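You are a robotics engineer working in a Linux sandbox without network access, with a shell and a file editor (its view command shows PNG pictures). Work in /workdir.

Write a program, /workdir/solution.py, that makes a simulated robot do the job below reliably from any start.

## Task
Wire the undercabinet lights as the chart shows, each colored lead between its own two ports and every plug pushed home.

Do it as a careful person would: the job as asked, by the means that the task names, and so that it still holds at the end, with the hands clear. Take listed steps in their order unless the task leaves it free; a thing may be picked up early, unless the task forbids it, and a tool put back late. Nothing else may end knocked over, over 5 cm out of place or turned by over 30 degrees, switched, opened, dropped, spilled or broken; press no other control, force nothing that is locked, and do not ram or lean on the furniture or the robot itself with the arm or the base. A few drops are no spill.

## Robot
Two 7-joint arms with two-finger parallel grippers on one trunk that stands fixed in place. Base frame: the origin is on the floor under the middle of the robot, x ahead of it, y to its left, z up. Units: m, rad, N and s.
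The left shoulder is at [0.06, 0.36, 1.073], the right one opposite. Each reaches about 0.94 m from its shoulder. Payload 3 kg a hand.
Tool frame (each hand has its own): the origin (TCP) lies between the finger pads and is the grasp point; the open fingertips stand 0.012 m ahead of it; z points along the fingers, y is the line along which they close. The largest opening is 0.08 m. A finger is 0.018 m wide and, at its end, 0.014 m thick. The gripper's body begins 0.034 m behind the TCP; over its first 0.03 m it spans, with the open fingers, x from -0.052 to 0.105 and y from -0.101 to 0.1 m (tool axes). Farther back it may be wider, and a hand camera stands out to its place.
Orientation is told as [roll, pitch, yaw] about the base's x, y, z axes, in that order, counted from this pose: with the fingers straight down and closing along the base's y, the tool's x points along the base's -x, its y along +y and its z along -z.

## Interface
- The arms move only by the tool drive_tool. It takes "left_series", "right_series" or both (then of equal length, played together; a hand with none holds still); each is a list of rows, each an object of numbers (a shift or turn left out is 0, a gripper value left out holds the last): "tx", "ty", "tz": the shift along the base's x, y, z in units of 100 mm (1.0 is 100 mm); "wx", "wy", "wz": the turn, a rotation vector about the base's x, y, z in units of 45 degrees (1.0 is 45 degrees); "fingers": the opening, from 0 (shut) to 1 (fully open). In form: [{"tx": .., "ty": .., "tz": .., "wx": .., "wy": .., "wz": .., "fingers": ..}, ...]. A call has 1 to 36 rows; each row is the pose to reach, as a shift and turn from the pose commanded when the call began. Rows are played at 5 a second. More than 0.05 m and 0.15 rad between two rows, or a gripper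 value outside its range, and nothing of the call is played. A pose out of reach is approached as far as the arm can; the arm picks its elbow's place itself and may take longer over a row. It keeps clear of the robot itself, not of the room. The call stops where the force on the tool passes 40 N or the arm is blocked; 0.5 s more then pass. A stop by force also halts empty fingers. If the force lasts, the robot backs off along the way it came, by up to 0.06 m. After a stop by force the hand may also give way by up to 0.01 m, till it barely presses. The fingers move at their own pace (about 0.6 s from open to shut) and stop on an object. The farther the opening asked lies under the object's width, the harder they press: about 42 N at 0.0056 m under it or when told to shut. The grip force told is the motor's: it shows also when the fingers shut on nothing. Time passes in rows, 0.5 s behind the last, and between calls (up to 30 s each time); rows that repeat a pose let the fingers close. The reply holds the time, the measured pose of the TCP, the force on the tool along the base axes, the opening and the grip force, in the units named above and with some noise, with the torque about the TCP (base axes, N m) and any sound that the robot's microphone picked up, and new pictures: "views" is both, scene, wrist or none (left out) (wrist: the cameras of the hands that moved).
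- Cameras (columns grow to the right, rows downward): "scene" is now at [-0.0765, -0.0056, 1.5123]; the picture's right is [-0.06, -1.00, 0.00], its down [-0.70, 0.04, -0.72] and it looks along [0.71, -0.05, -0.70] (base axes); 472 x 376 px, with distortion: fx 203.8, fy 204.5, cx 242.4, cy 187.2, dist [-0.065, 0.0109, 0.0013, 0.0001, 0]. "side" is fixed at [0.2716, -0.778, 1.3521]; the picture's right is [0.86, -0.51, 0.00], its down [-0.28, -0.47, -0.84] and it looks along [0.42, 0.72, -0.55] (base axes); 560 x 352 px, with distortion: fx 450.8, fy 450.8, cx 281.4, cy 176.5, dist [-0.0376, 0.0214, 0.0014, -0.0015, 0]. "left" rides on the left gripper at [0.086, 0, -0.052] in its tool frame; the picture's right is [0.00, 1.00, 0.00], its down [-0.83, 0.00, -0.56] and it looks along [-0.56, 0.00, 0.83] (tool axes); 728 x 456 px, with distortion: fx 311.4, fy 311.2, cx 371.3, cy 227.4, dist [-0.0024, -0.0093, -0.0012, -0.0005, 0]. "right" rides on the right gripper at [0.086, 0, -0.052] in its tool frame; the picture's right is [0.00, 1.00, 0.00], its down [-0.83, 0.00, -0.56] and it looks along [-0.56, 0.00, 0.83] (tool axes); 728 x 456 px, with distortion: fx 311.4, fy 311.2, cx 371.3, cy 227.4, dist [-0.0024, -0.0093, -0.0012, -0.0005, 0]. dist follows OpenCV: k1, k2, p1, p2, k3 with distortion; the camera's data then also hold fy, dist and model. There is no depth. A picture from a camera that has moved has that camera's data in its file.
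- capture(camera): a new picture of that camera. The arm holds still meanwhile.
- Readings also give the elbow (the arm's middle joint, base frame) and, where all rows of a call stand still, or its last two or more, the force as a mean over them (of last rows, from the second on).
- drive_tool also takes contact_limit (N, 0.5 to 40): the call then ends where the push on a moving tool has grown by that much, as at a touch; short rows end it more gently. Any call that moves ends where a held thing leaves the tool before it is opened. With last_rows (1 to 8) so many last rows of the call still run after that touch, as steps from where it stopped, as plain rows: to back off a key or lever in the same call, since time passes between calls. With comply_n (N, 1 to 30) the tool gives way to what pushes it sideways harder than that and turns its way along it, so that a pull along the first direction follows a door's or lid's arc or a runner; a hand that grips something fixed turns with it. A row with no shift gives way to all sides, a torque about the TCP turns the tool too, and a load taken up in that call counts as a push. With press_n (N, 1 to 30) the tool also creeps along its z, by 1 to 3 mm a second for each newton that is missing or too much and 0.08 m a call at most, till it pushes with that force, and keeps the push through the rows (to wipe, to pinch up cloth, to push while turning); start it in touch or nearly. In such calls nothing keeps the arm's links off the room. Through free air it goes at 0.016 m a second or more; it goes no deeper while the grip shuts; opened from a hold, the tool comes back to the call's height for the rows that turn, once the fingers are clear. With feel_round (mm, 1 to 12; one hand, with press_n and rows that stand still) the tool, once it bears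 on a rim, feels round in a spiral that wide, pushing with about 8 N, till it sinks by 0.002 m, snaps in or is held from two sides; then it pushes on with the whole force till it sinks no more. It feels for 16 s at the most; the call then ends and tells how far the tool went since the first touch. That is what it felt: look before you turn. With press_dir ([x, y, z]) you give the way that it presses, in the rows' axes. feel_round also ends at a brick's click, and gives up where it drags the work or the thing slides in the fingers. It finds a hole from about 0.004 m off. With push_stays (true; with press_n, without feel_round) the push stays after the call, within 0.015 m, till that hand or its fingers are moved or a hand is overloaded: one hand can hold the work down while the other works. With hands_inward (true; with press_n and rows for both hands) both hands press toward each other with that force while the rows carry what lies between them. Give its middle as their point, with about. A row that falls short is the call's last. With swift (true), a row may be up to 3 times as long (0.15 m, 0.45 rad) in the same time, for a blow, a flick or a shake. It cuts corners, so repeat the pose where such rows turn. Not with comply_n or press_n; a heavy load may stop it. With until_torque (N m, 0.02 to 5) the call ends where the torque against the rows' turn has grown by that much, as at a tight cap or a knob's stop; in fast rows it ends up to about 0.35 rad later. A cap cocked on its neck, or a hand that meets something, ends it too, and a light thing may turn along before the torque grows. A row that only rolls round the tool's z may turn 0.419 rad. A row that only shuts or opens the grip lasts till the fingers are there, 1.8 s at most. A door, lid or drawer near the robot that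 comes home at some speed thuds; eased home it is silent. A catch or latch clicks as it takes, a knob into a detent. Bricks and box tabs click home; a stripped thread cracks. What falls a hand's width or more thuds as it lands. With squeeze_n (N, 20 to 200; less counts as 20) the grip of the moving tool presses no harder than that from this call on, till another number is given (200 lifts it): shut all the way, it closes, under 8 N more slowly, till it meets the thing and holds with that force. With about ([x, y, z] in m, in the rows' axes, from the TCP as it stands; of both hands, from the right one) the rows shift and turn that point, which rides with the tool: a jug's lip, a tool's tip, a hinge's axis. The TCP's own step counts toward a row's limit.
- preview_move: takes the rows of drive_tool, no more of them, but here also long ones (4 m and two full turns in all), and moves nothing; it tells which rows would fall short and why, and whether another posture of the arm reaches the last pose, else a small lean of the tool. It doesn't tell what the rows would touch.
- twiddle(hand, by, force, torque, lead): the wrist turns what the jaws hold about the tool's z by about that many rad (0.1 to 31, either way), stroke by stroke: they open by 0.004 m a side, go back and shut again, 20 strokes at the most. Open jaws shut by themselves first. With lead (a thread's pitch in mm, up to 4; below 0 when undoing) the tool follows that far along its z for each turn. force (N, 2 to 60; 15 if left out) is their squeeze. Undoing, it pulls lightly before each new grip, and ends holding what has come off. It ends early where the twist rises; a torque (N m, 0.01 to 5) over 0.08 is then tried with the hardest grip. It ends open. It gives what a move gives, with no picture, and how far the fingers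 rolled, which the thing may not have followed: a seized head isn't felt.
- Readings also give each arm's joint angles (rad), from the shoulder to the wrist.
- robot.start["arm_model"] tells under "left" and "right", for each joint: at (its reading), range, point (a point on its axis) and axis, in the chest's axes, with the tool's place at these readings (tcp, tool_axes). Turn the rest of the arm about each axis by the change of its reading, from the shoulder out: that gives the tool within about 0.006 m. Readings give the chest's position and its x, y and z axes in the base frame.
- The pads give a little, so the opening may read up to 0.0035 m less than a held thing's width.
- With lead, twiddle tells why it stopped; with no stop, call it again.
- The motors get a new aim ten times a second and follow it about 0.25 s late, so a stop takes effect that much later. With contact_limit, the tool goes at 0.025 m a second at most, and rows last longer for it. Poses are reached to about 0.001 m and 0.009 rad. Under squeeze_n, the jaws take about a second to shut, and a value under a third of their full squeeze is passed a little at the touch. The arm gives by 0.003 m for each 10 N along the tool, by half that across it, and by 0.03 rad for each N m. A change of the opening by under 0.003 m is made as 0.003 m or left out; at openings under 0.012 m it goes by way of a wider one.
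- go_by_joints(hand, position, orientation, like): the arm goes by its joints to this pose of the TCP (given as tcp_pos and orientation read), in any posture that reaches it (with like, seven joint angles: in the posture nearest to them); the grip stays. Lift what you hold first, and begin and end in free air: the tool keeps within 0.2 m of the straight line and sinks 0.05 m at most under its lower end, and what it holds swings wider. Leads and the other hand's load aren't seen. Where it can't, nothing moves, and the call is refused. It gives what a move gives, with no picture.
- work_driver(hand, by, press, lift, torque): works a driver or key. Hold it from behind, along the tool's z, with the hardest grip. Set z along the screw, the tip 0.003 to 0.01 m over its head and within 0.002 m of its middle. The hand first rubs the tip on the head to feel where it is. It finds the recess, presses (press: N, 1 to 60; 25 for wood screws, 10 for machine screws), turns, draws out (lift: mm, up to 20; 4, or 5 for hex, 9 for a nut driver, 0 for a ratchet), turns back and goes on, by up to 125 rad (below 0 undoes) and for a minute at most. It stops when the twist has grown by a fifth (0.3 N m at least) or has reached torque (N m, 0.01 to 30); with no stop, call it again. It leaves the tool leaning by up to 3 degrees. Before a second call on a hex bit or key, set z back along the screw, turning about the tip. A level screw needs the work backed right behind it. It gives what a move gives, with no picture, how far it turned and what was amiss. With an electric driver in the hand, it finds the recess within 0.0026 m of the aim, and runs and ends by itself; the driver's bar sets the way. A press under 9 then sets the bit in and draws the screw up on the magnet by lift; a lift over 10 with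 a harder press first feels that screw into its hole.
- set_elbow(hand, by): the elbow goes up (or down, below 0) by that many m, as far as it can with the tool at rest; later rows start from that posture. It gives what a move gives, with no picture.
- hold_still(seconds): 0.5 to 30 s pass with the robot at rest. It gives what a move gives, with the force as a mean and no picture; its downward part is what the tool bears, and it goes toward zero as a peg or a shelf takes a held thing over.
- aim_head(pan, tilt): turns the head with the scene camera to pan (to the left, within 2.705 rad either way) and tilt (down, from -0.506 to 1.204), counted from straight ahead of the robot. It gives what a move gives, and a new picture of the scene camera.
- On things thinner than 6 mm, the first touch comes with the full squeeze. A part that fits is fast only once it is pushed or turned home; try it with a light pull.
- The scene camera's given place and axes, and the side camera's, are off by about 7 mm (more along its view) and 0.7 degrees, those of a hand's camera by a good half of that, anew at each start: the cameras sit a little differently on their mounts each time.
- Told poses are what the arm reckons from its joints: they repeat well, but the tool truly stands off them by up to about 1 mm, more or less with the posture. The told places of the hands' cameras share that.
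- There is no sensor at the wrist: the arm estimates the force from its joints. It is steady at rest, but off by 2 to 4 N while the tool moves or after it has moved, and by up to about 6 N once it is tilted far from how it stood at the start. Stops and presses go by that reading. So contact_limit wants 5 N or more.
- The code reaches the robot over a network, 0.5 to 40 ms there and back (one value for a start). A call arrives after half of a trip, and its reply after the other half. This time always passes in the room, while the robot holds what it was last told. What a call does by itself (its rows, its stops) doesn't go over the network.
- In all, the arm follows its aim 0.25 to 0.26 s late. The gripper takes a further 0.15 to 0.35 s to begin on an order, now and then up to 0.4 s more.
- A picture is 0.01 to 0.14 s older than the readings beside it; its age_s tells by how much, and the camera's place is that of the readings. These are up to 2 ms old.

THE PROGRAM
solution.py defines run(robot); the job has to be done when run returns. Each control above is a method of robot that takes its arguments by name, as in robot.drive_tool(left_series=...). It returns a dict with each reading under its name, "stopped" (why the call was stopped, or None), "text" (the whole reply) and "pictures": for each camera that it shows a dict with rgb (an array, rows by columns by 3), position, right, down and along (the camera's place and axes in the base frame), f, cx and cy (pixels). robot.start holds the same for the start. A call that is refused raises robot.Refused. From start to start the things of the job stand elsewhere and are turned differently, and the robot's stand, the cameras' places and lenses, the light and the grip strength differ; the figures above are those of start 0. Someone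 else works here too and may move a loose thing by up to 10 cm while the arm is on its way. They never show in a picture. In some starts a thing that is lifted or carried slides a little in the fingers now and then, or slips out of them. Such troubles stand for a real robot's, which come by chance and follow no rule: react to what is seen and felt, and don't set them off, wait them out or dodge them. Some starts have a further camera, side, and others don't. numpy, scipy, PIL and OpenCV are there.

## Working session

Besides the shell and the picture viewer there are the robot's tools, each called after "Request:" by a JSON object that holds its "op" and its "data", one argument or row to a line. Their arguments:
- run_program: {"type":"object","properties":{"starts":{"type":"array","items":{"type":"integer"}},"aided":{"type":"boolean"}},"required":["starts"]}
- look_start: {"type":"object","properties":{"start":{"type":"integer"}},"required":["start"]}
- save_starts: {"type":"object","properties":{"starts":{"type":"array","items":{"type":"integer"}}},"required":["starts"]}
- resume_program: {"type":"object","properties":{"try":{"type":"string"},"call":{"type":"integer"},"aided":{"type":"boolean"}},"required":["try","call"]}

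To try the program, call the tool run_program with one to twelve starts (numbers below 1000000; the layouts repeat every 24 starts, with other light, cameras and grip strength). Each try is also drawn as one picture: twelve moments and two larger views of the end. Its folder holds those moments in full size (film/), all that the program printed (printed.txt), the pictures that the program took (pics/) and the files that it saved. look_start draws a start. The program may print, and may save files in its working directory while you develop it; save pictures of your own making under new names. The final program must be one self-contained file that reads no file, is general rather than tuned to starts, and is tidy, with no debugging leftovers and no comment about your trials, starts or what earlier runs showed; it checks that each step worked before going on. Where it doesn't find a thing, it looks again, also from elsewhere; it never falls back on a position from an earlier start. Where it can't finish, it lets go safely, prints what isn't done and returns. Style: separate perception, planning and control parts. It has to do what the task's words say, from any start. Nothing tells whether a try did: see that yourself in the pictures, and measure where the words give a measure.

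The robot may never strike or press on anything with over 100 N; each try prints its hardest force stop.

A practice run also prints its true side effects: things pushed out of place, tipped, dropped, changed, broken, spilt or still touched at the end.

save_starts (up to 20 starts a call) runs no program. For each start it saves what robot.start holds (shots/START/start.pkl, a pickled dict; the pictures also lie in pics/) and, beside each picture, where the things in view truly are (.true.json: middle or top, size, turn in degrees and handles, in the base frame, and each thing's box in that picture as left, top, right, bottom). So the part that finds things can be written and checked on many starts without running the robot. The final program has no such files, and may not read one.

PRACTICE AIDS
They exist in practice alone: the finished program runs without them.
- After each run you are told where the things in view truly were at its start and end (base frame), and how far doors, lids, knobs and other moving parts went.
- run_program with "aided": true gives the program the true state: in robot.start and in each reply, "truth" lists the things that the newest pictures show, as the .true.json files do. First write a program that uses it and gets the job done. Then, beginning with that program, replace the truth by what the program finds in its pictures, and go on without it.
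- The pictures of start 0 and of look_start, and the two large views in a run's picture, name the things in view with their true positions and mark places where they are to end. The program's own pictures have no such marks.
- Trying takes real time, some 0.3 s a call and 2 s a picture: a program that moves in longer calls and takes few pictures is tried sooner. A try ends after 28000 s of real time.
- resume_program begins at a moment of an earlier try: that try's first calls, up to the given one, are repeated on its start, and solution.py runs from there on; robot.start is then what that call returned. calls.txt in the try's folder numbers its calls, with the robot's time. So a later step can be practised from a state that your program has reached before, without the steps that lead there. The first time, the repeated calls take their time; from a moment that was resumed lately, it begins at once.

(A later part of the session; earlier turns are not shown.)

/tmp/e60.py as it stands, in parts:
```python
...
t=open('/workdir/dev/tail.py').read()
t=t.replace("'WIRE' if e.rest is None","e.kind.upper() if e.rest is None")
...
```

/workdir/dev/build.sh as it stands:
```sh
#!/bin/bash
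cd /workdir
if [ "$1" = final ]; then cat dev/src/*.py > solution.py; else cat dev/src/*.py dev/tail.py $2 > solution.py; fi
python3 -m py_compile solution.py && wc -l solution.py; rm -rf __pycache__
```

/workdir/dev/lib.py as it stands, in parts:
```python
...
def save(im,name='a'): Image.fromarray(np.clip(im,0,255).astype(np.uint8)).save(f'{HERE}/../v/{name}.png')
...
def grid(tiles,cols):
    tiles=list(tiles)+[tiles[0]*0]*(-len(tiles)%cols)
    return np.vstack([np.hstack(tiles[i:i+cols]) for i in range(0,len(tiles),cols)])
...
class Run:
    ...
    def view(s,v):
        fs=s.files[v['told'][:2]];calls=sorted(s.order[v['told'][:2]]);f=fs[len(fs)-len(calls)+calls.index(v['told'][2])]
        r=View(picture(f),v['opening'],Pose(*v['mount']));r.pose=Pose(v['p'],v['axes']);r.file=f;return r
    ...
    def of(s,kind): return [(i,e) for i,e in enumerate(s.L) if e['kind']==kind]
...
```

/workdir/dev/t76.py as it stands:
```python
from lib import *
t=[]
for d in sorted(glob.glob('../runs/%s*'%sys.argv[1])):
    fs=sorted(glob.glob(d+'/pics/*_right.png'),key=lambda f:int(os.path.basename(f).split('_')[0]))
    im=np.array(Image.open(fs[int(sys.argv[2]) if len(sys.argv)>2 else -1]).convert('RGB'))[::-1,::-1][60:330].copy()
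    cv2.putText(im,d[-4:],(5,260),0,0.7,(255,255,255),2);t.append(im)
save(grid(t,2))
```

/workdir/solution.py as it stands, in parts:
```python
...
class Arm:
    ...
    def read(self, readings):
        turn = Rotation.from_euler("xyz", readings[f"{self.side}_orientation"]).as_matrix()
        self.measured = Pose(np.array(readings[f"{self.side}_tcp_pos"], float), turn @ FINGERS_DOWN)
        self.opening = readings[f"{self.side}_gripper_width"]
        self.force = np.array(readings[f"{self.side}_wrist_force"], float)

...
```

Request:
{"op": "run_program", "data": {
  "starts": [9010,9034,9000,9024,9002,9005,9013,9014,9017,9020,9021,9023]
}}

```text
start 9010: the program ran to its end; ended at 528 s after 245 calls; force stops 0; side effects: none; picture: runs/056_start9010/film.png
truly, at the start (base frame, m): yellow lead middle [0.641, 0.447, 0.743]; yellow plug middle [0.733, 0.411, 0.747], turned -128.0 degrees; yellow plug middle [0.699, 0.367, 0.747], turned -128.0 degrees; red lead middle [0.675, 0.164, 0.743]; red plug middle [0.746, 0.233, 0.747], turned -62.0 degrees; red plug middle [0.772, 0.184, 0.747], turned -62.0 degrees; blue lead middle [0.621, 0.079, 0.744]; blue plug middle [0.694, 0.151, 0.748], turned -59.0 degrees; blue plug middle [0.715, 0.099, 0.747], turned -61.0 degrees; black lead middle [0.622, 0.008, 0.745]; black plug middle [0.721, -0.008, 0.747], turned -114.0 degrees; black plug middle [0.696, -0.056, 0.747], turned -115.0 degrees; white lead middle [0.613, -0.127, 0.743]; white plug middle [0.71, -0.115, 0.747], turned -97.0 degrees; white plug middle [0.704, -0.17, 0.747], turned -102.0 degrees; green lead middle [0.572, -0.221, 0.743]
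truly, at the end (base frame, m): yellow lead middle [0.694, 0.249, 0.757]; yellow plug middle [0.786, 0.305, 0.775], turned -90.0 degrees; yellow plug middle [0.786, 0.195, 0.775], turned -90.0 degrees; red lead middle [0.694, 0.306, 0.757]; red plug middle [0.786, 0.374, 0.775], turned -89.0 degrees; red plug middle [0.786, 0.24, 0.775], turned -90.0 degrees; blue lead middle [0.698, 0.03, 0.761]; blue plug middle [0.785, 0.071, 0.774], turned -89.0 degrees; blue plug middle [0.786, -0.049, 0.775], turned -91.0 degrees; black lead middle [0.698, 0.061, 0.758]; black plug middle [0.786, 0.149, 0.775], turned -89.0 degrees; black plug middle [0.786, -0.004, 0.775], turned -90.0 degrees; white lead middle [0.692, -0.175, 0.757]; white plug middle [0.786, -0.139, 0.775], turned -90.0 degrees; white plug middle [0.786, -0.214, 0.775], turned -90.0 degrees; green lead middle [0.703, -0.199, 0.763]
All plugs are home.

start 9034: the program ran to its end; ended at 665 s after 307 calls; force stops 1, the hardest at 46 N; side effects: none; picture: runs/056_start9034/film.png
truly, at the start (base frame, m): yellow lead middle [0.641, 0.447, 0.743]; yellow plug middle [0.733, 0.411, 0.747], turned -128.0 degrees; yellow plug middle [0.699, 0.367, 0.747], turned -128.0 degrees; red lead middle [0.675, 0.164, 0.743]; red plug middle [0.746, 0.233, 0.747], turned -62.0 degrees; red plug middle [0.772, 0.184, 0.747], turned -62.0 degrees; blue lead middle [0.621, 0.079, 0.744]; blue plug middle [0.694, 0.151, 0.748], turned -59.0 degrees; blue plug middle [0.715, 0.099, 0.747], turned -61.0 degrees; black lead middle [0.622, 0.008, 0.745]; black plug middle [0.721, -0.008, 0.747], turned -114.0 degrees; black plug middle [0.696, -0.056, 0.747], turned -115.0 degrees; white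 lead middle [0.613, -0.127, 0.743]; white plug middle [0.71, -0.115, 0.747], turned -97.0 degrees; white plug middle [0.704, -0.17, 0.747], turned -102.0 degrees; green lead middle [0.572, -0.221, 0.743]
truly, at the end (base frame, m): yellow lead middle [0.694, 0.251, 0.758]; yellow plug middle [0.786, 0.305, 0.776], turned -90.0 degrees; yellow plug middle [0.786, 0.195, 0.775], turned -91.0 degrees; red lead middle [0.692, 0.31, 0.759]; red plug middle [0.786, 0.375, 0.776], turned -90.0 degrees; red plug middle [0.785, 0.241, 0.775], turned -93.0 degrees; blue lead middle [0.699, 0.033, 0.764]; blue plug middle [0.786, 0.072, 0.775], turned 89.0 degrees; blue plug middle [0.786, -0.049, 0.775], turned -91.0 degrees; black lead middle [0.698, 0.064, 0.759]; black plug middle [0.786, 0.149, 0.775], turned -89.0 degrees; black plug middle [0.785, -0.004, 0.774], turned -90.0 degrees; white lead middle [0.692, -0.178, 0.757]; white plug middle [0.786, -0.139, 0.775], turned -90.0 degrees; white plug middle [0.786, -0.214, 0.775], turned -90.0 degrees; green lead middle [0.703, -0.2, 0.763]
All plugs are home. On the way: a lead hung on a finger (2), the lead is caught (1).

start 9000: the program ran to its end; ended at 553 s after 250 calls; force stops 0; side effects: none; picture: runs/056_start9000/film.png
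truly, at the start (base frame, m): yellow lead middle [0.532, 0.25, 0.74]; yellow plug middle [0.628, 0.228, 0.747], turned -119.0 degrees; yellow plug middle [0.601, 0.179, 0.747], turned -119.0 degrees; red lead middle [0.562, 0.1, 0.742]; red plug middle [0.658, 0.127, 0.747], turned -91.0 degrees; red plug middle [0.657, 0.071, 0.747], turned -91.0 degrees; blue lead middle [0.663, -0.023, 0.743]; blue plug middle [0.752, 0.021, 0.747], turned -80.0 degrees; blue plug middle [0.762, -0.034, 0.747], turned -80.0 degrees; black lead middle [0.659, -0.168, 0.743]; black plug middle [0.743, -0.115, 0.747], turned -74.0 degrees; black plug middle [0.758, -0.169, 0.747], turned -74.0 degrees; white lead middle [0.688, -0.334, 0.743]; white plug middle [0.75, -0.252, 0.747], turned -58.0 degrees; white plug middle [0.779, -0.299, 0.747], turned -58.0 degrees; green lead middle [0.534, -0.309, 0.741]
truly, at the end (base frame, m): yellow lead middle [0.71, 0.103, 0.76]; yellow plug middle [0.786, 0.045, 0.775], turned -90.0 degrees; yellow plug middle [0.786, 0.155, 0.775], turned -90.0 degrees; red lead middle [0.694, 0.158, 0.757]; red plug middle [0.786, 0.225, 0.775], turned -90.0 degrees; red plug middle [0.786, 0.09, 0.775], turned -90.0 degrees; blue lead middle [0.693, -0.138, 0.757]; blue plug middle [0.786, -0.078, 0.775], turned -90.0 degrees; blue plug middle [0.786, -0.198, 0.775], turned -90.0 degrees; black lead middle [0.695, -0.079, 0.758]; black plug middle [0.786, 0.0, 0.775], turned -90.0 degrees; black plug middle [0.786, -0.153, 0.775], turned -90.0 degrees; white lead middle [0.691, -0.336, 0.758]; white plug middle [0.786, -0.288, 0.775], turned -90.0 degrees; white plug middle [0.786, -0.364, 0.775], turned -90.0 degrees; green lead middle [0.729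, -0.349, 0.764]
All plugs are home.

start 9024: the program ran to its end; ended at 514 s after 239 calls; force stops 1, the hardest at 40 N; side effects: none; picture: runs/056_start9024/film.png
truly, at the start (base frame, m): yellow lead middle [0.532, 0.25, 0.74]; yellow plug middle [0.628, 0.228, 0.747], turned -119.0 degrees; yellow plug middle [0.601, 0.179, 0.747], turned -119.0 degrees; red lead middle [0.562, 0.1, 0.742]; red plug middle [0.658, 0.127, 0.747], turned -91.0 degrees; red plug middle [0.657, 0.071, 0.747], turned -91.0 degrees; blue lead middle [0.663, -0.023, 0.743]; blue plug middle [0.752, 0.021, 0.747], turned -80.0 degrees; blue plug middle [0.762, -0.034, 0.747], turned -80.0 degrees; black lead middle [0.659, -0.168, 0.743]; black plug middle [0.743, -0.115, 0.747], turned -74.0 degrees; black plug middle [0.758, -0.169, 0.747], turned -74.0 degrees; white lead middle [0.688, -0.334, 0.743]; white plug middle [0.75, -0.252, 0.747], turned -58.0 degrees; white plug middle [0.779, -0.299, 0.747], turned -58.0 degrees; green lead middle [0.534, -0.309, 0.741]
truly, at the end (base frame, m): yellow lead middle [0.693, 0.1, 0.758]; yellow plug middle [0.786, 0.155, 0.775], turned -90.0 degrees; yellow plug middle [0.786, 0.045, 0.775], turned -90.0 degrees; red lead middle [0.694, 0.157, 0.757]; red plug middle [0.786, 0.225, 0.775], turned -90.0 degrees; red plug middle [0.786, 0.09, 0.775], turned -90.0 degrees; blue lead middle [0.693, -0.138, 0.757]; blue plug middle [0.786, -0.078, 0.775], turned -90.0 degrees; blue plug middle [0.786, -0.198, 0.775], turned -90.0 degrees; black lead middle [0.695, -0.079, 0.759]; black plug middle [0.786, 0.0, 0.775], turned -90.0 degrees; black plug middle [0.786, -0.153, 0.775], turned -90.0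 degrees; white lead middle [0.691, -0.334, 0.757]; white plug middle [0.786, -0.288, 0.775], turned -90.0 degrees; white plug middle [0.786, -0.364, 0.775], turned -90.0 degrees; green lead middle [0.726, -0.348, 0.769]
All plugs are home.

start 9002: the program ran to its end; ended at 590 s after 272 calls; force stops 1, the hardest at 40 N; side effects: none; picture: runs/056_start9002/film.png
truly, at the start (base frame, m): yellow lead middle [0.606, 0.381, 0.743]; yellow plug middle [0.703, 0.395, 0.747], turned -98.0 degrees; yellow plug middle [0.695, 0.339, 0.747], turned -98.0 degrees; red lead middle [0.65, 0.297, 0.743]; red plug middle [0.753, 0.286, 0.747], turned -126.0 degrees; red plug middle [0.721, 0.241, 0.747], turned -126.0 degrees; blue lead middle [0.55, 0.104, 0.742]; blue plug middle [0.646, 0.131, 0.747], turned -91.0 degrees; blue plug middle [0.645, 0.075, 0.747], turned -91.0 degrees; black lead middle [0.624, -0.024, 0.743]; black plug middle [0.707, 0.03, 0.747], turned -73.0 degrees; black plug middle [0.723, -0.024, 0.747], turned -73.0 degrees; white lead middle [0.585, -0.122, 0.743]; white plug middle [0.679, -0.091, 0.747], turned -89.0 degrees; white plug middle [0.681, -0.147, 0.747], turned -89.0 degrees; green lead middle [0.575, -0.28, 0.743]
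truly, at the end (base frame, m): yellow lead middle [0.693, 0.251, 0.759]; yellow plug middle [0.786, 0.305, 0.775], turned -90.0 degrees; yellow plug middle [0.786, 0.195, 0.775], turned -90.0 degrees; red lead middle [0.695, 0.293, 0.758]; red plug middle [0.786, 0.375, 0.775], turned -90.0 degrees; red plug middle [0.786, 0.24, 0.775], turned -90.0 degrees; blue lead middle [0.693, 0.012, 0.757]; blue plug middle [0.786, 0.072, 0.775], turned -90.0 degrees; blue plug middle [0.786, -0.049, 0.775], turned -90.0 degrees; black lead middle [0.695, 0.071, 0.758]; black plug middle [0.786, 0.15, 0.775], turned -90.0 degrees; black plug middle [0.786, -0.004, 0.775], turned -90.0 degrees; white lead middle [0.692, -0.175, 0.757]; white plug middle [0.786, -0.139, 0.775], turned -90.0 degrees; white plug middle [0.786, -0.214, 0.775], turned -90.0 degrees; green lead middle [0.704, -0.2, 0.761]
All plugs are home.

start 9005: the program ran to its end; ended at 596 s after 273 calls; force stops 0; side effects: none; picture: runs/056_start9005/film.png
truly, at the start (base frame, m): yellow lead middle [0.55, 0.417, 0.742]; yellow plug middle [0.648, 0.404, 0.747], turned -113.0 degrees; yellow plug middle [0.626, 0.353, 0.747], turned -113.0 degrees; red lead middle [0.6, 0.262, 0.743]; red plug middle [0.692, 0.296, 0.747], turned -85.0 degrees; red plug middle [0.697, 0.241, 0.747], turned -88.0 degrees; blue lead middle [0.639, 0.168, 0.743]; blue plug middle [0.736, 0.145, 0.747], turned -120.0 degrees; blue plug middle [0.708, 0.097, 0.747], turned -120.0 degrees; black lead middle [0.633, -0.04, 0.743]; black plug middle [0.724, 0.001, 0.747], turned -82.0 degrees; black plug middle [0.732, -0.054, 0.747], turned -82.0 degrees; white lead middle [0.628, -0.206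, 0.744]; white plug middle [0.71, -0.147, 0.747], turned -73.0 degrees; white plug middle [0.725, -0.201, 0.748], turned -69.0 degrees; green lead middle [0.65, -0.295, 0.745]
truly, at the end (base frame, m): yellow lead middle [0.692, 0.251, 0.76]; yellow plug middle [0.786, 0.305, 0.775], turned -90.0 degrees; yellow plug middle [0.785, 0.195, 0.775], turned -91.0 degrees; red lead middle [0.694, 0.307, 0.757]; red plug middle [0.786, 0.375, 0.775], turned -90.0 degrees; red plug middle [0.786, 0.24, 0.775], turned -90.0 degrees; blue lead middle [0.694, 0.024, 0.759]; blue plug middle [0.786, 0.072, 0.775], turned -90.0 degrees; blue plug middle [0.786, -0.049, 0.775], turned -91.0 degrees; black lead middle [0.703, 0.049, 0.762]; black plug middle [0.786, 0.149, 0.775], turned -89.0 degrees; black plug middle [0.786, -0.004, 0.775], turned -90.0 degrees; white lead middle [0.714, -0.144, 0.76]; white plug middle [0.785, -0.139, 0.774], turned -90.0 degrees; white plug middle [0.786, -0.214, 0.775], turned -90.0 degrees; green lead middle [0.73, -0.186, 0.771]
All plugs are home.

start 9013: the program ran to its end; ended at 715 s after 322 calls; force stops 0; side effects: none; picture: runs/056_start9013/film.png
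truly, at the start (base frame, m): yellow lead middle [0.606, 0.21, 0.744]; yellow plug middle [0.69, 0.279, 0.747], turned -61.0 degrees; yellow plug middle [0.695, 0.22, 0.747], turned -63.0 degrees; red lead middle [0.671, 0.182, 0.749]; red plug middle [0.721, 0.115, 0.748], turned 49.0 degrees; red plug middle [0.693, 0.093, 0.747], turned 3.0 degrees; blue lead middle [0.558, -0.063, 0.742]; blue plug middle [0.648, -0.019, 0.747], turned -80.0 degrees; blue plug middle [0.657, -0.075, 0.747], turned -80.0 degrees; black lead middle [0.644, -0.129, 0.743]; black plug middle [0.734, -0.087, 0.747], turned -83.0 degrees; black plug middle [0.742, -0.142, 0.747], turned -83.0 degrees; white lead middle [0.661, -0.306, 0.743]; white plug middle [0.735, -0.239, 0.747], turned -64.0 degrees; white plug middle [0.759, -0.29, 0.747], turned -64.0 degrees; green lead middle [0.684, -0.423, 0.743]
truly, at the end (base frame, m): yellow lead middle [0.693, 0.101, 0.758]; yellow plug middle [0.786, 0.155, 0.775], turned -90.0 degrees; yellow plug middle [0.786, 0.045, 0.775], turned -90.0 degrees; red lead middle [0.742, 0.122, 0.779]; red plug middle [0.786, 0.225, 0.775], turned 91.0 degrees; red plug middle [0.786, 0.09, 0.775], turned 90.0 degrees; blue lead middle [0.693, -0.138, 0.758]; blue plug middle [0.785, -0.078, 0.775], turned -91.0 degrees; blue plug middle [0.786, -0.198, 0.775], turned -91.0 degrees; black lead middle [0.696, -0.077, 0.757]; black plug middle [0.786, 0.0, 0.775], turned -90.0 degrees; black plug middle [0.786, -0.153, 0.775], turned -90.0 degrees; white lead middle [0.692, -0.329, 0.758]; white plug middle [0.786, -0.288, 0.775], turned -90.0 degrees; white plug middle [0.786, -0.364, 0.775], turned -90.0 degrees; green lead middle [0.703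, -0.349, 0.761]
All plugs are home.

start 9014: the program ran to its end; ended at 532 s after 241 calls; force stops 1, the hardest at 40 N; side effects: none; picture: runs/056_start9014/film.png
truly, at the start (base frame, m): yellow lead middle [0.6, 0.416, 0.743]; yellow plug middle [0.698, 0.424, 0.747], turned -101.0 degrees; yellow plug middle [0.687, 0.369, 0.747], turned -102.0 degrees; red lead middle [0.528, 0.236, 0.74]; red plug middle [0.608, 0.295, 0.747], turned -70.0 degrees; red plug middle [0.627, 0.242, 0.747], turned -70.0 degrees; blue lead middle [0.623, 0.189, 0.744]; blue plug middle [0.723, 0.214, 0.747], turned -98.0 degrees; blue plug middle [0.715, 0.159, 0.747], turned -98.0 degrees; black lead middle [0.651, 0.127, 0.743]; black plug middle [0.747, 0.104, 0.747], turned -120.0 degrees; black plug middle [0.719, 0.055, 0.747], turned -120.0 degrees; white lead middle [0.588, -0.073, 0.743]; white plug middle [0.684, -0.047, 0.747], turned -91.0 degrees; white plug middle [0.683, -0.103, 0.747], turned -91.0 degrees; green lead middle [0.677, -0.243, 0.743]
truly, at the end (base frame, m): yellow lead middle [0.693, 0.299, 0.757]; yellow plug middle [0.786, 0.355, 0.775], turned -90.0 degrees; yellow plug middle [0.786, 0.245, 0.775], turned -90.0 degrees; red lead middle [0.713, 0.351, 0.766]; red plug middle [0.786, 0.29, 0.775], turned -90.0 degrees; red plug middle [0.786, 0.425, 0.775], turned -90.0 degrees; blue lead middle [0.694, 0.052, 0.756]; blue plug middle [0.785, 0.122, 0.774], turned -90.0 degrees; blue plug middle [0.786, 0.001, 0.775], turned -90.0 degrees; black lead middle [0.698, 0.113, 0.756]; black plug middle [0.786, 0.2, 0.775], turned -90.0 degrees; black plug middle [0.786, 0.046, 0.775], turned -90.0 degrees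; white lead middle [0.692, -0.127, 0.757]; white plug middle [0.786, -0.089, 0.775], turned -90.0 degrees; white plug middle [0.786, -0.164, 0.775], turned -90.0 degrees; green lead middle [0.703, -0.15, 0.763]
All plugs are home. On the way: something kept the fingers from coming down (1).

start 9017: the program ran to its end; ended at 505 s after 231 calls; force stops 0; side effects: none; picture: runs/056_start9017/film.png
truly, at the start (base frame, m): yellow lead middle [0.618, 0.102, 0.744]; yellow plug middle [0.696, 0.16, 0.747], turned -71.0 degrees; yellow plug middle [0.717, 0.109, 0.747], turned -69.0 degrees; red lead middle [0.616, 0.082, 0.744]; red plug middle [0.712, 0.06, 0.748], turned -116.0 degrees; red plug middle [0.687, 0.015, 0.747], turned -115.0 degrees; blue lead middle [0.634, -0.097, 0.743]; blue plug middle [0.732, -0.078, 0.747], turned -95.0 degrees; blue plug middle [0.727, -0.134, 0.747], turned -95.0 degrees; black lead middle [0.602, -0.211, 0.743]; black plug middle [0.701, -0.213, 0.747], turned -108.0 degrees; black plug middle [0.684, -0.267, 0.747], turned -108.0 degrees; white lead middle [0.669, -0.329, 0.743]; white plug middle [0.768, -0.32, 0.747], turned -101.0 degrees; white plug middle [0.757, -0.374, 0.747], turned -101.0 degrees; green lead middle [0.583, -0.52, 0.743]
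truly, at the end (base frame, m): yellow lead middle [0.693, 0.051, 0.757]; yellow plug middle [0.786, 0.105, 0.775], turned -90.0 degrees; yellow plug middle [0.786, -0.005, 0.775], turned -90.0 degrees; red lead middle [0.695, 0.106, 0.757]; red plug middle [0.786, 0.175, 0.775], turned -90.0 degrees; red plug middle [0.785, 0.04, 0.775], turned -90.0 degrees; blue lead middle [0.694, -0.174, 0.759]; blue plug middle [0.786, -0.128, 0.775], turned -90.0 degrees; blue plug middle [0.786, -0.248, 0.775], turned -90.0 degrees; black lead middle [0.702, -0.149, 0.761]; black plug middle [0.786, -0.05, 0.775], turned -89.0 degrees; black plug middle [0.786, -0.204, 0.775], turned -90.0 degrees; white lead middle [0.692, -0.374, 0.757]; white plug middle [0.786, -0.339, 0.775], turned -90.0 degrees; white plug middle [0.786, -0.414, 0.775], turned -90.0 degrees; green lead middle [0.703, -0.399, 0.763]
All plugs are home.

start 9020: the program ran to its end; ended at 617 s after 284 calls; force stops 1, the hardest at 42 N; side effects: none; picture: runs/056_start9020/film.png
truly, at the start (base frame, m): yellow lead middle [0.674, 0.249, 0.743]; yellow plug middle [0.759, 0.3, 0.747], turned -76.0 degrees; yellow plug middle [0.773, 0.245, 0.747], turned -76.0 degrees; red lead middle [0.537, 0.088, 0.741]; red plug middle [0.623, 0.138, 0.747], turned -77.0 degrees; red plug middle [0.636, 0.083, 0.747], turned -77.0 degrees; blue lead middle [0.547, -0.021, 0.742]; blue plug middle [0.638, 0.017, 0.747], turned -84.0 degrees; blue plug middle [0.644, -0.039, 0.747], turned -84.0 degrees; black lead middle [0.674, -0.141, 0.743]; black plug middle [0.746, -0.079, 0.747], turned -64.0 degrees; black plug middle [0.771, -0.13, 0.747], turned -64.0 degrees; white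 lead middle [0.59, -0.19, 0.743]; white plug middle [0.689, -0.206, 0.747], turned -116.0 degrees; white plug middle [0.664, -0.257, 0.747], turned -116.0 degrees; green lead middle [0.61, -0.295, 0.743]
truly, at the end (base frame, m): yellow lead middle [0.693, 0.15, 0.757]; yellow plug middle [0.786, 0.205, 0.775], turned -90.0 degrees; yellow plug middle [0.786, 0.095, 0.775], turned -90.0 degrees; red lead middle [0.702, 0.206, 0.773]; red plug middle [0.785, 0.14, 0.774], turned 168.0 degrees; red plug middle [0.786, 0.275, 0.775], turned -90.0 degrees; blue lead middle [0.693, -0.088, 0.757]; blue plug middle [0.786, -0.028, 0.775], turned -90.0 degrees; blue plug middle [0.786, -0.148, 0.775], turned -90.0 degrees; black lead middle [0.697, -0.03, 0.758]; black plug middle [0.786, 0.05, 0.775], turned -90.0 degrees; black plug middle [0.785, -0.103, 0.775], turned -92.0 degrees; white lead middle [0.692, -0.282, 0.758]; white plug middle [0.785, -0.239, 0.776], turned -90.0 degrees; white plug middle [0.785, -0.314, 0.774], turned -90.0 degrees; green lead middle [0.705, -0.299, 0.757]
All plugs are home. On the way: the plug did not go into its port (1), the lead is caught (1).

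start 9021: the program ran to its end; ended at 530 s after 234 calls; force stops 1, the hardest at 43 N; side effects: none; picture: runs/056_start9021/film.png
truly, at the start (base frame, m): yellow lead middle [0.593, 0.374, 0.743]; yellow plug middle [0.691, 0.385, 0.747], turned -100.0 degrees; yellow plug middle [0.681, 0.33, 0.747], turned -100.0 degrees; red lead middle [0.6, 0.203, 0.743]; red plug middle [0.699, 0.205, 0.747], turned -105.0 degrees; red plug middle [0.685, 0.151, 0.747], turned -105.0 degrees; blue lead middle [0.586, 0.07, 0.744]; blue plug middle [0.679, 0.106, 0.747], turned -85.0 degrees; blue plug middle [0.684, 0.05, 0.747], turned -86.0 degrees; black lead middle [0.657, 0.047, 0.743]; black plug middle [0.756, 0.042, 0.747], turned -109.0 degrees; black plug middle [0.737, -0.011, 0.747], turned -109.0 degrees; white lead middle [0.61, -0.157, 0.743]; white plug middle [0.705, -0.127, 0.747], turned -89.0 degrees; white plug middle [0.706, -0.183, 0.747], turned -89.0 degrees; green lead middle [0.608, -0.273, 0.743]
truly, at the end (base frame, m): yellow lead middle [0.693, 0.2, 0.758]; yellow plug middle [0.786, 0.255, 0.775], turned -89.0 degrees; yellow plug middle [0.786, 0.145, 0.775], turned -90.0 degrees; red lead middle [0.694, 0.257, 0.757]; red plug middle [0.786, 0.325, 0.775], turned -90.0 degrees; red plug middle [0.786, 0.19, 0.775], turned -90.0 degrees; blue lead middle [0.693, -0.04, 0.757]; blue plug middle [0.786, 0.021, 0.775], turned -88.0 degrees; blue plug middle [0.786, -0.098, 0.775], turned -90.0 degrees; black lead middle [0.696, 0.024, 0.757]; black plug middle [0.786, 0.1, 0.775], turned -89.0 degrees; black plug middle [0.786, -0.053, 0.775], turned -91.0 degrees; white lead middle [0.692, -0.226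, 0.757]; white plug middle [0.786, -0.188, 0.775], turned -90.0 degrees; white plug middle [0.786, -0.264, 0.775], turned -90.0 degrees; green lead middle [0.703, -0.249, 0.763]
All plugs are home.

start 9023: the program ran to its end; ended at 641 s after 301 calls; force stops 1, the hardest at 42 N; side effects: none; picture: runs/056_start9023/film.png
truly, at the start (base frame, m): yellow lead middle [0.599, 0.23, 0.744]; yellow plug middle [0.684, 0.281, 0.747], turned -75.0 degrees; yellow plug middle [0.697, 0.227, 0.747], turned -76.0 degrees; red lead middle [0.598, 0.138, 0.745]; red plug middle [0.693, 0.162, 0.747], turned -92.0 degrees; red plug middle [0.693, 0.106, 0.747], turned -92.0 degrees; blue lead middle [0.639, 0.009, 0.743]; blue plug middle [0.738, 0.004, 0.747], turned -109.0 degrees; blue plug middle [0.72, -0.049, 0.747], turned -110.0 degrees; black lead middle [0.653, -0.141, 0.743]; black plug middle [0.736, -0.117, 0.747], turned -70.0 degrees; black plug middle [0.755, -0.17, 0.747], turned -70.0 degrees; white lead middle [0.593, -0.206, 0.743]; white plug middle [0.69, -0.187, 0.747], turned -95.0 degrees; white plug middle [0.685, -0.242, 0.747], turned -95.0 degrees; green lead middle [0.617, -0.396, 0.743]
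truly, at the end (base frame, m): yellow lead middle [0.695, 0.153, 0.755]; yellow plug middle [0.786, 0.205, 0.775], turned -90.0 degrees; yellow plug middle [0.786, 0.095, 0.775], turned -90.0 degrees; red lead middle [0.761, 0.252, 0.767]; red plug middle [0.786, 0.275, 0.775], turned -90.0 degrees; red plug middle [0.786, 0.14, 0.775], turned -90.0 degrees; blue lead middle [0.695, -0.088, 0.758]; blue plug middle [0.786, -0.028, 0.775], turned -90.0 degrees; blue plug middle [0.786, -0.148, 0.776], turned -90.0 degrees; black lead middle [0.698, -0.008, 0.759]; black plug middle [0.786, 0.05, 0.775], turned -89.0 degrees; black plug middle [0.786, -0.103, 0.775], turned -91.0 degrees; white lead middle [0.692, -0.277, 0.756]; white plug middle [0.785, -0.238, 0.774], turned -90.0 degrees; white plug middle [0.786, -0.314, 0.775], turned -90.0 degrees; green lead middle [0.703, -0.299, 0.762]
All plugs are home. On the way: something kept the fingers from coming down (1), a lead hung on a finger (3).
```

```bash
cd /workdir/runs; grep -h -o -E '^ (free|SNAG) [0-9]+' 056_*/log.txt | awk '{print $2}' | sort -n | awk '{if($1==0)z++; else printf "%s ",$1} END{print "\nzeros",z,"of",NR}'; grep -E 'SNAG|SHED|thud|POPPED' 056_*/log.txt | cut -c1-120; ls 056_start9023 | head -20
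```

```text
2152 6343 6866 7587 11158 
zeros 196 of 201
056_start9023/log.txt: SNAG 2152
056_start9023/log.txt: SHED 1
056_start9023/log.txt: SNAG 11158
056_start9023/log.txt: SHED -1
056_start9023/log.txt: SNAG 6866
056_start9023/log.txt: SHED 1
056_start9034/log.txt: SNAG 7587
056_start9034/log.txt: SHED 1
056_start9034/log.txt: SNAG 6343
056_start9034/log.txt: SHED 1
calls.txt
film
film.png
log.pkl
log.txt
pics
printed.txt
solution.py
```

```bash
cd /workdir/dev; python t76.py 056; sed -n 1,80p lib.py | cut -c1-200
```

```text
import glob,json,pickle,os,sys,time
from PIL import Image
HERE=os.path.dirname(os.path.abspath(__file__))
for _f in sorted(glob.glob(HERE+'/src/*.py')): exec(compile(open(_f).read(),_f,'exec'))
def picture(path):
    d=json.load(open(path.replace('.png','.json')));d['rgb']=np.array(Image.open(path).convert('RGB'));return d
def truth(s):
    T={}
    for f in glob.glob(f'{HERE}/../shots/{s%24}/pics/*.true.json'):
        for t in json.load(open(f))['things']:
            if 'plug' in t['name']: T[(t['name'].split()[0],tuple(t['centre']))]=t
    return [(k[0],np.array(k[1]),np.radians(t['yaw']+90),t['tilt']) for k,t in T.items()]
def save(im,name='a'): Image.fromarray(np.clip(im,0,255).astype(np.uint8)).save(f'{HERE}/../v/{name}.png')
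RGB={'red':(255,40,40),'yellow':(255,220,0),'blue':(40,100,255),'black':(200,0,200),'white':(255,255,255),'green':(0,220,0)}
def paint(v):
    return sum(np.clip(v.evidence[c][...,None]*0.5+0.5,0,1)*(v.evidence[c][...,None]>-0.9)*(abs(v.evidence[c][...,None])>1e-6)*np.clip(v.evidence[c][...,None]+0.3,0,1)*np.array(RGB[c]) for c in COLOUR
def crop_overlay(v,pose,size=0.045,px=300,img=None):
    c=v.project(pose.p);r=size*v.pixels_per_metre(pose.p);k=px/(2*r)
    M=np.array([[k,0,px/2-k*c[0]],[0,k,px/2-k*c[1]]])
    im=cv2.warpAffine(v.rgb if img is None else img,M,(px,px),flags=cv2.INTER_CUBIC)
    for q in v.project(np.vstack([outline(pose,v.pose.p)[0],pose.apply([[PIN_TIP,0,0]])])):
        cv2.circle(im,tuple(np.round(M@np.r_[q,1]).astype(int)),1,(0,255,255),-1)
    return im
def grid(tiles,cols):
    tiles=list(tiles)+[tiles[0]*0]*(-len(tiles)%cols)
    return np.vstack([np.hstack(tiles[i:i+cols]) for i in range(0,len(tiles),cols)])
def rr(p):
    h,r,ro=Rotation.from_matrix(p.axes).as_euler('ZYX',degrees=True);return -r,ro
def draw_leads(v,items):
    im=v.rgb.copy()
    for c,p,cord in items:
        cv2.polylines(im,[(v.project(cord)*8).round().astype(np.int32)],False,(0,255,255) if c!='white' else (0,0,255),1,cv2.LINE_AA,3)
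        for q in v.project(outline(p,v.pose.p)[0]): cv2.circle(im,tuple(np.round(q).astype(int)),0,(0,255,255) if c!='white' else (0,0,255),-1)
    return im
def topview(plugs,ports,errand=None,k=1500,extra=()):
    im=np.full((int(0.33*k),int(1.0*k),3),(150,125,95),np.uint8)
    f=lambda P:(np.stack([(0.5-np.asarray(P)[...,1])*k,(0.03-np.asarray(P)[...,0])*k],-1)*8).round().astype(np.int32)
    cv2.line(im,(0,int(.03*k)),(k,int(.03*k)),(0,0,0))
    for p in ports: cv2.circle(im,tuple(f(p)),24,(0,0,0),-1,cv2.LINE_AA,3)
    col=dict(RGB,black=(0,0,0))
    for p in plugs:
        cv2.polylines(im,[f(p.cord)],False,col[p.colour],4,cv2.LINE_AA,3)
        cv2.fillConvexPoly(im,f(p.pose.apply([(.014,.007,0),(.024,0,0),(.014,-.007,0),(-.012,-.007,0),(-.024,0,0),(-.012,.007,0)])),col[p.colour],cv2.LINE_AA,3)
    for e in extra: cv2.polylines(im,[f(e)],False,(255,255,255),1,cv2.LINE_AA,3)
    if errand:
        g=errand.grasp
        for T in [g.tool]+([errand.rest] if errand.rest else []):
            for s in (-1,1): cv2.polylines(im,[f(T.apply([(x,s*(g.opening/2+y),.012) for x,y in((-.009,0),(.009,0),(.009,.014),(-.009,.014))]))],True,(0,255,255),1,cv2.LINE_AA,3)
            cv2.polylines(im,[f(T.apply([(-.021,-.101,-.034),(.021,-.101,-.034),(.021,.101,-.034),(-.021,.101,-.034)]))],True,(0,255,255),1,cv2.LINE_AA,3)
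        cv2.circle(im,tuple(f(ports[errand.port])),48,(0,255,255),1,cv2.LINE_AA,3)
    return im
class Run:
    def __init__(s,name):
        s.dir=f'{HERE}/../runs/{name}';s.L=pickle.load(open(s.dir+'/log.pkl','rb'));s.files={}
        for f in sorted(glob.glob(s.dir+'/pics/*.json')):
            if 'true' in f: continue
            d=json.load(open(f));s.files.setdefault((tuple(d['position']),tuple(d['along'])),[]).append(f[:-5]+'.png')
        s.order={}
        for e in s.L:
            if e['kind']=='setup': s.ports=e['ports'];s.chart=e['chart'];s.bench={k:Pose(*a[2:]) for k,a in e['arms'].items()};s.sh={k:b.inverse().apply(SHOULDERS[k]) for k,b in s.bench.items()}
            for v in e.get('views',[])+([e['view']] if 'view' in e else []): s.order.setdefault(v['told'][:2],set()).add(v['told'][2])
    def view(s,v):
        fs=s.files[v['told'][:2]];calls=sorted(s.order[v['told'][:2]]);f=fs[len(fs)-len(calls)+calls.index(v['told'][2])]
        r=View(picture(f),v['opening'],Pose(*v['mount']));r.pose=Pose(v['p'],v['axes']);r.file=f;return r
    def plug(s,p,V=None): return Plug(p[0],Pose(p[1],p[2]),p[3],p[6] if len(p)>6 else p[3][fused_evidence(V,p[0],p[3])<0.25] if V and not p[5] else p[3][:0],*p[4:6])
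    def errand(s,e):
        return Errand(e.get('kind') or (WIRE if e['rest'] is None else SHIFT),s.plug(e['plug']),e['port'],Grasp(e['side'],Pose(*e['tool']),e['opening'],e.get('widths',(0.01,0.016)),e.get('tail',0.01*b
    def of(s,kind): return [(i,e) for i,e in enumerate(s.L) if e['kind']==kind]
    def scene(s,e,V=None): return Scene([s.plug(p,V) for p in e['plugs']],s.ports,s.chart,s.sh,[Pose(*m) for m in e.get('misses',[])])
def el(e): return e and '%s->%d %s %s cost %.2f plug %s h%.0f tilt %.0f'%(e.plug.colour,e.port,e.grasp.side,'WIRE' if e.rest is None else e.kind.upper()+' %s h%.0f d%.0f'%(((e.rest@e.grasp.grip).p[:2]

def tries_of(e): return Counter({(p,k if isinstance(k,str) else SHIFT if k else WIRE):n for (p,k),n in e.get('tries',{}).items()})
```

View /workdir/v/a.png

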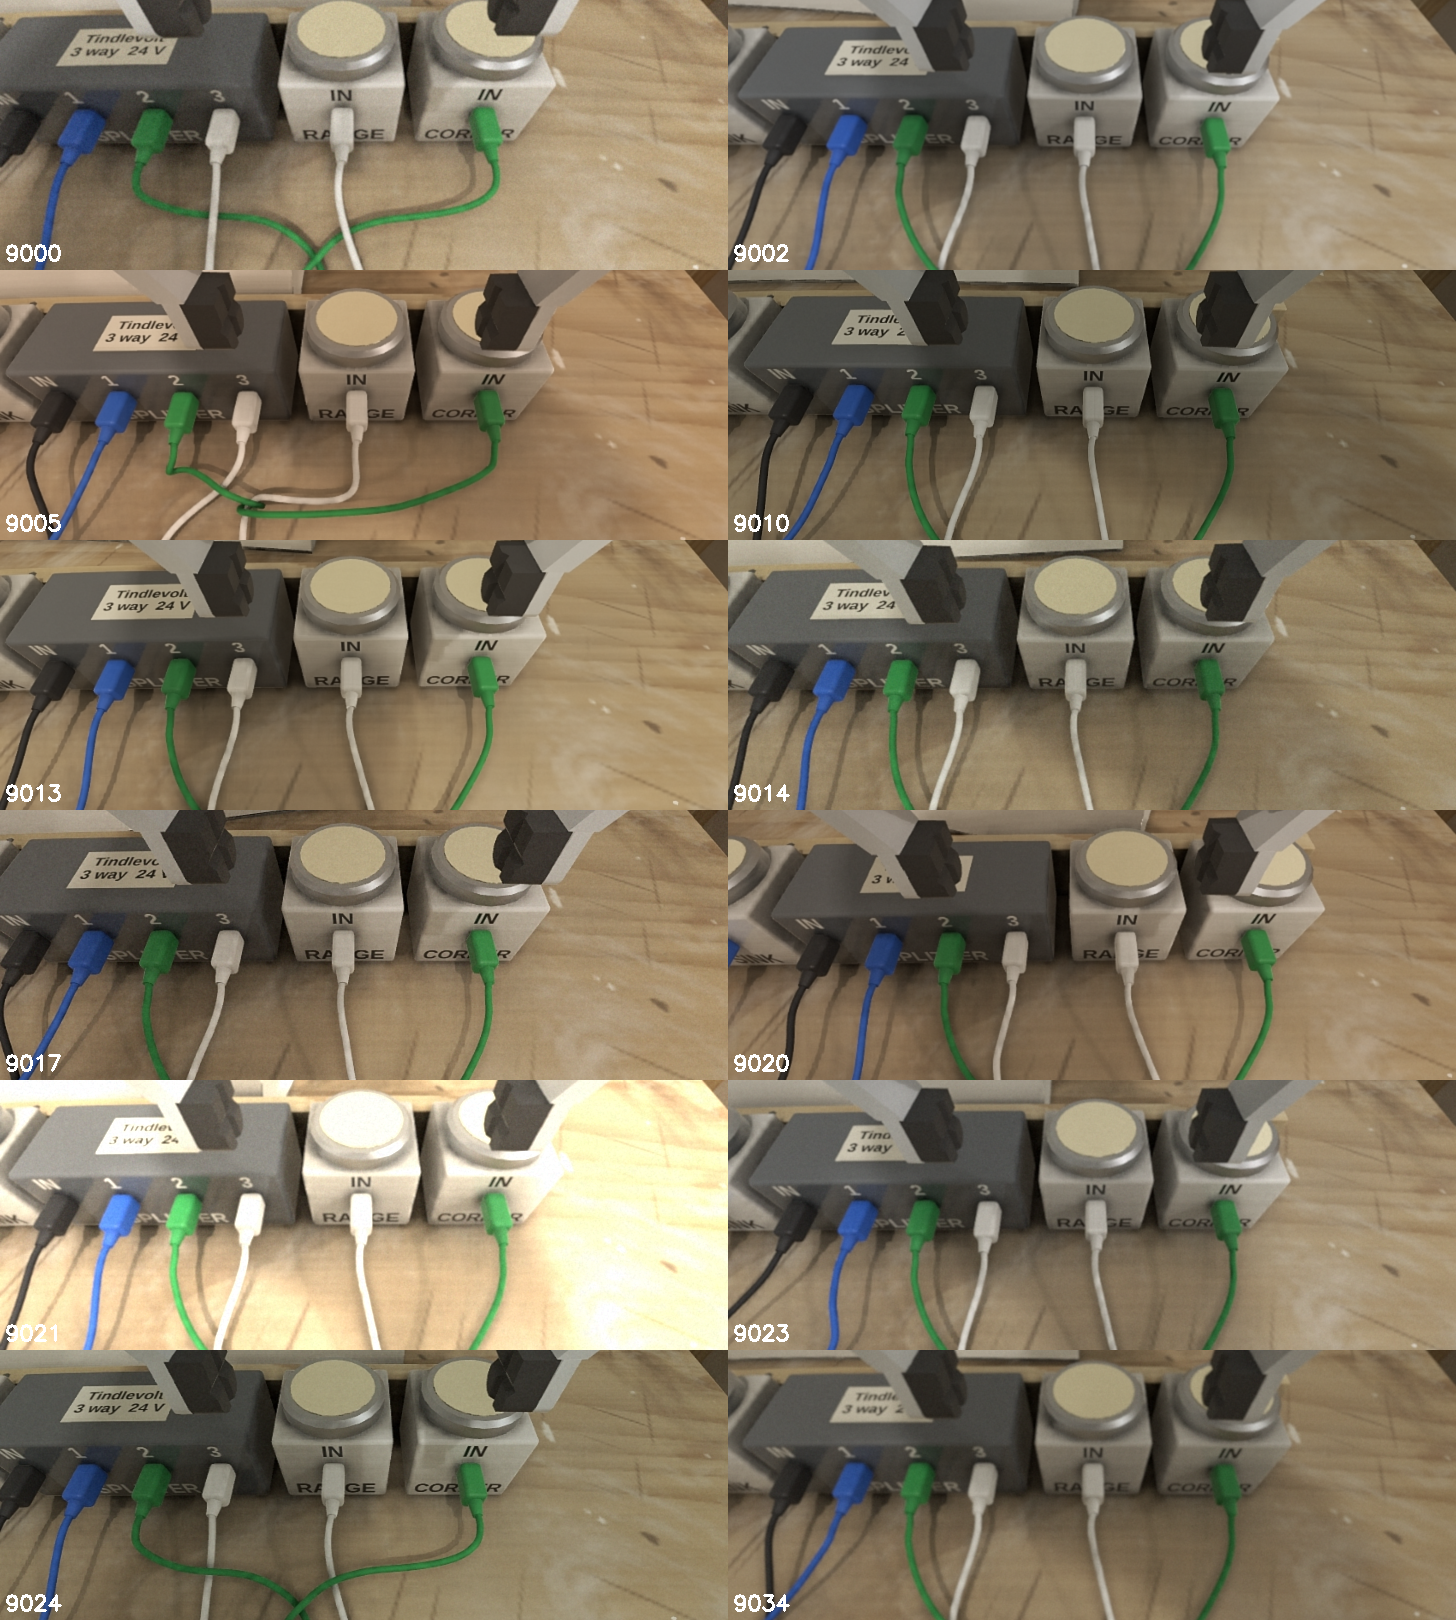

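```bash
cd /workdir/dev; cat > t88.py <<'EOF'
from lib import *
T=[]
for n in ('056_start9023','056_start9034'):
    R=Run(n);S=[e for _,e in R.of('snag')]
    for i,e in enumerate(S):
        if e['score'] or (i and S[i-1]['score']):
            im=np.ascontiguousarray(cv2.resize(R.view(e['views'][1]).rgb[::-1,::-1],None,fx=0.5,fy=0.5));cv2.putText(im,'%s %d'%(n[-4:],e['score']),(5,220),0,0.6,(255,255,255),2);T.append(im)
save(grid(T,4))
EOF
python t88.py; cp -r src src_056; ./build.sh final; cd ..; awk 'length>120' solution.py | wc -l; python -m pyflakes solution.py 2>&1 | head; grep -n -i -E 'open\(|pickle|truth|start [0-9]|trial|debug|TODO' solution.py | head; python - <<'EOF'
import re,ast
s=open('/workdir/solution.py').read();t=ast.parse(s)
names=[n.name for n in ast.walk(t) if isinstance(n,(ast.FunctionDef,ast.ClassDef))]
names+=[x.id for n in t.body if isinstance(n,ast.Assign) for tg in n.targets for x in ast.walk(tg) if isinstance(x,ast.Name)]
print('unused:',[n for n in set(names) if len(re.findall(r'\b'+n+r'\b',s))<2 and not n.startswith('__')])
EOF
```

```text
2007 solution.py
0
python3.13: No module named pyflakes
843:    trials, gaps = np.arange(-0.004, 0.0125, 0.00025), []
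845:        places = home_pose(mouth).p - np.outer(trials, (1.0, 0.0, 0.0))
848:        gaps.append(trials[np.argmax(contrast)])
unused: []
```

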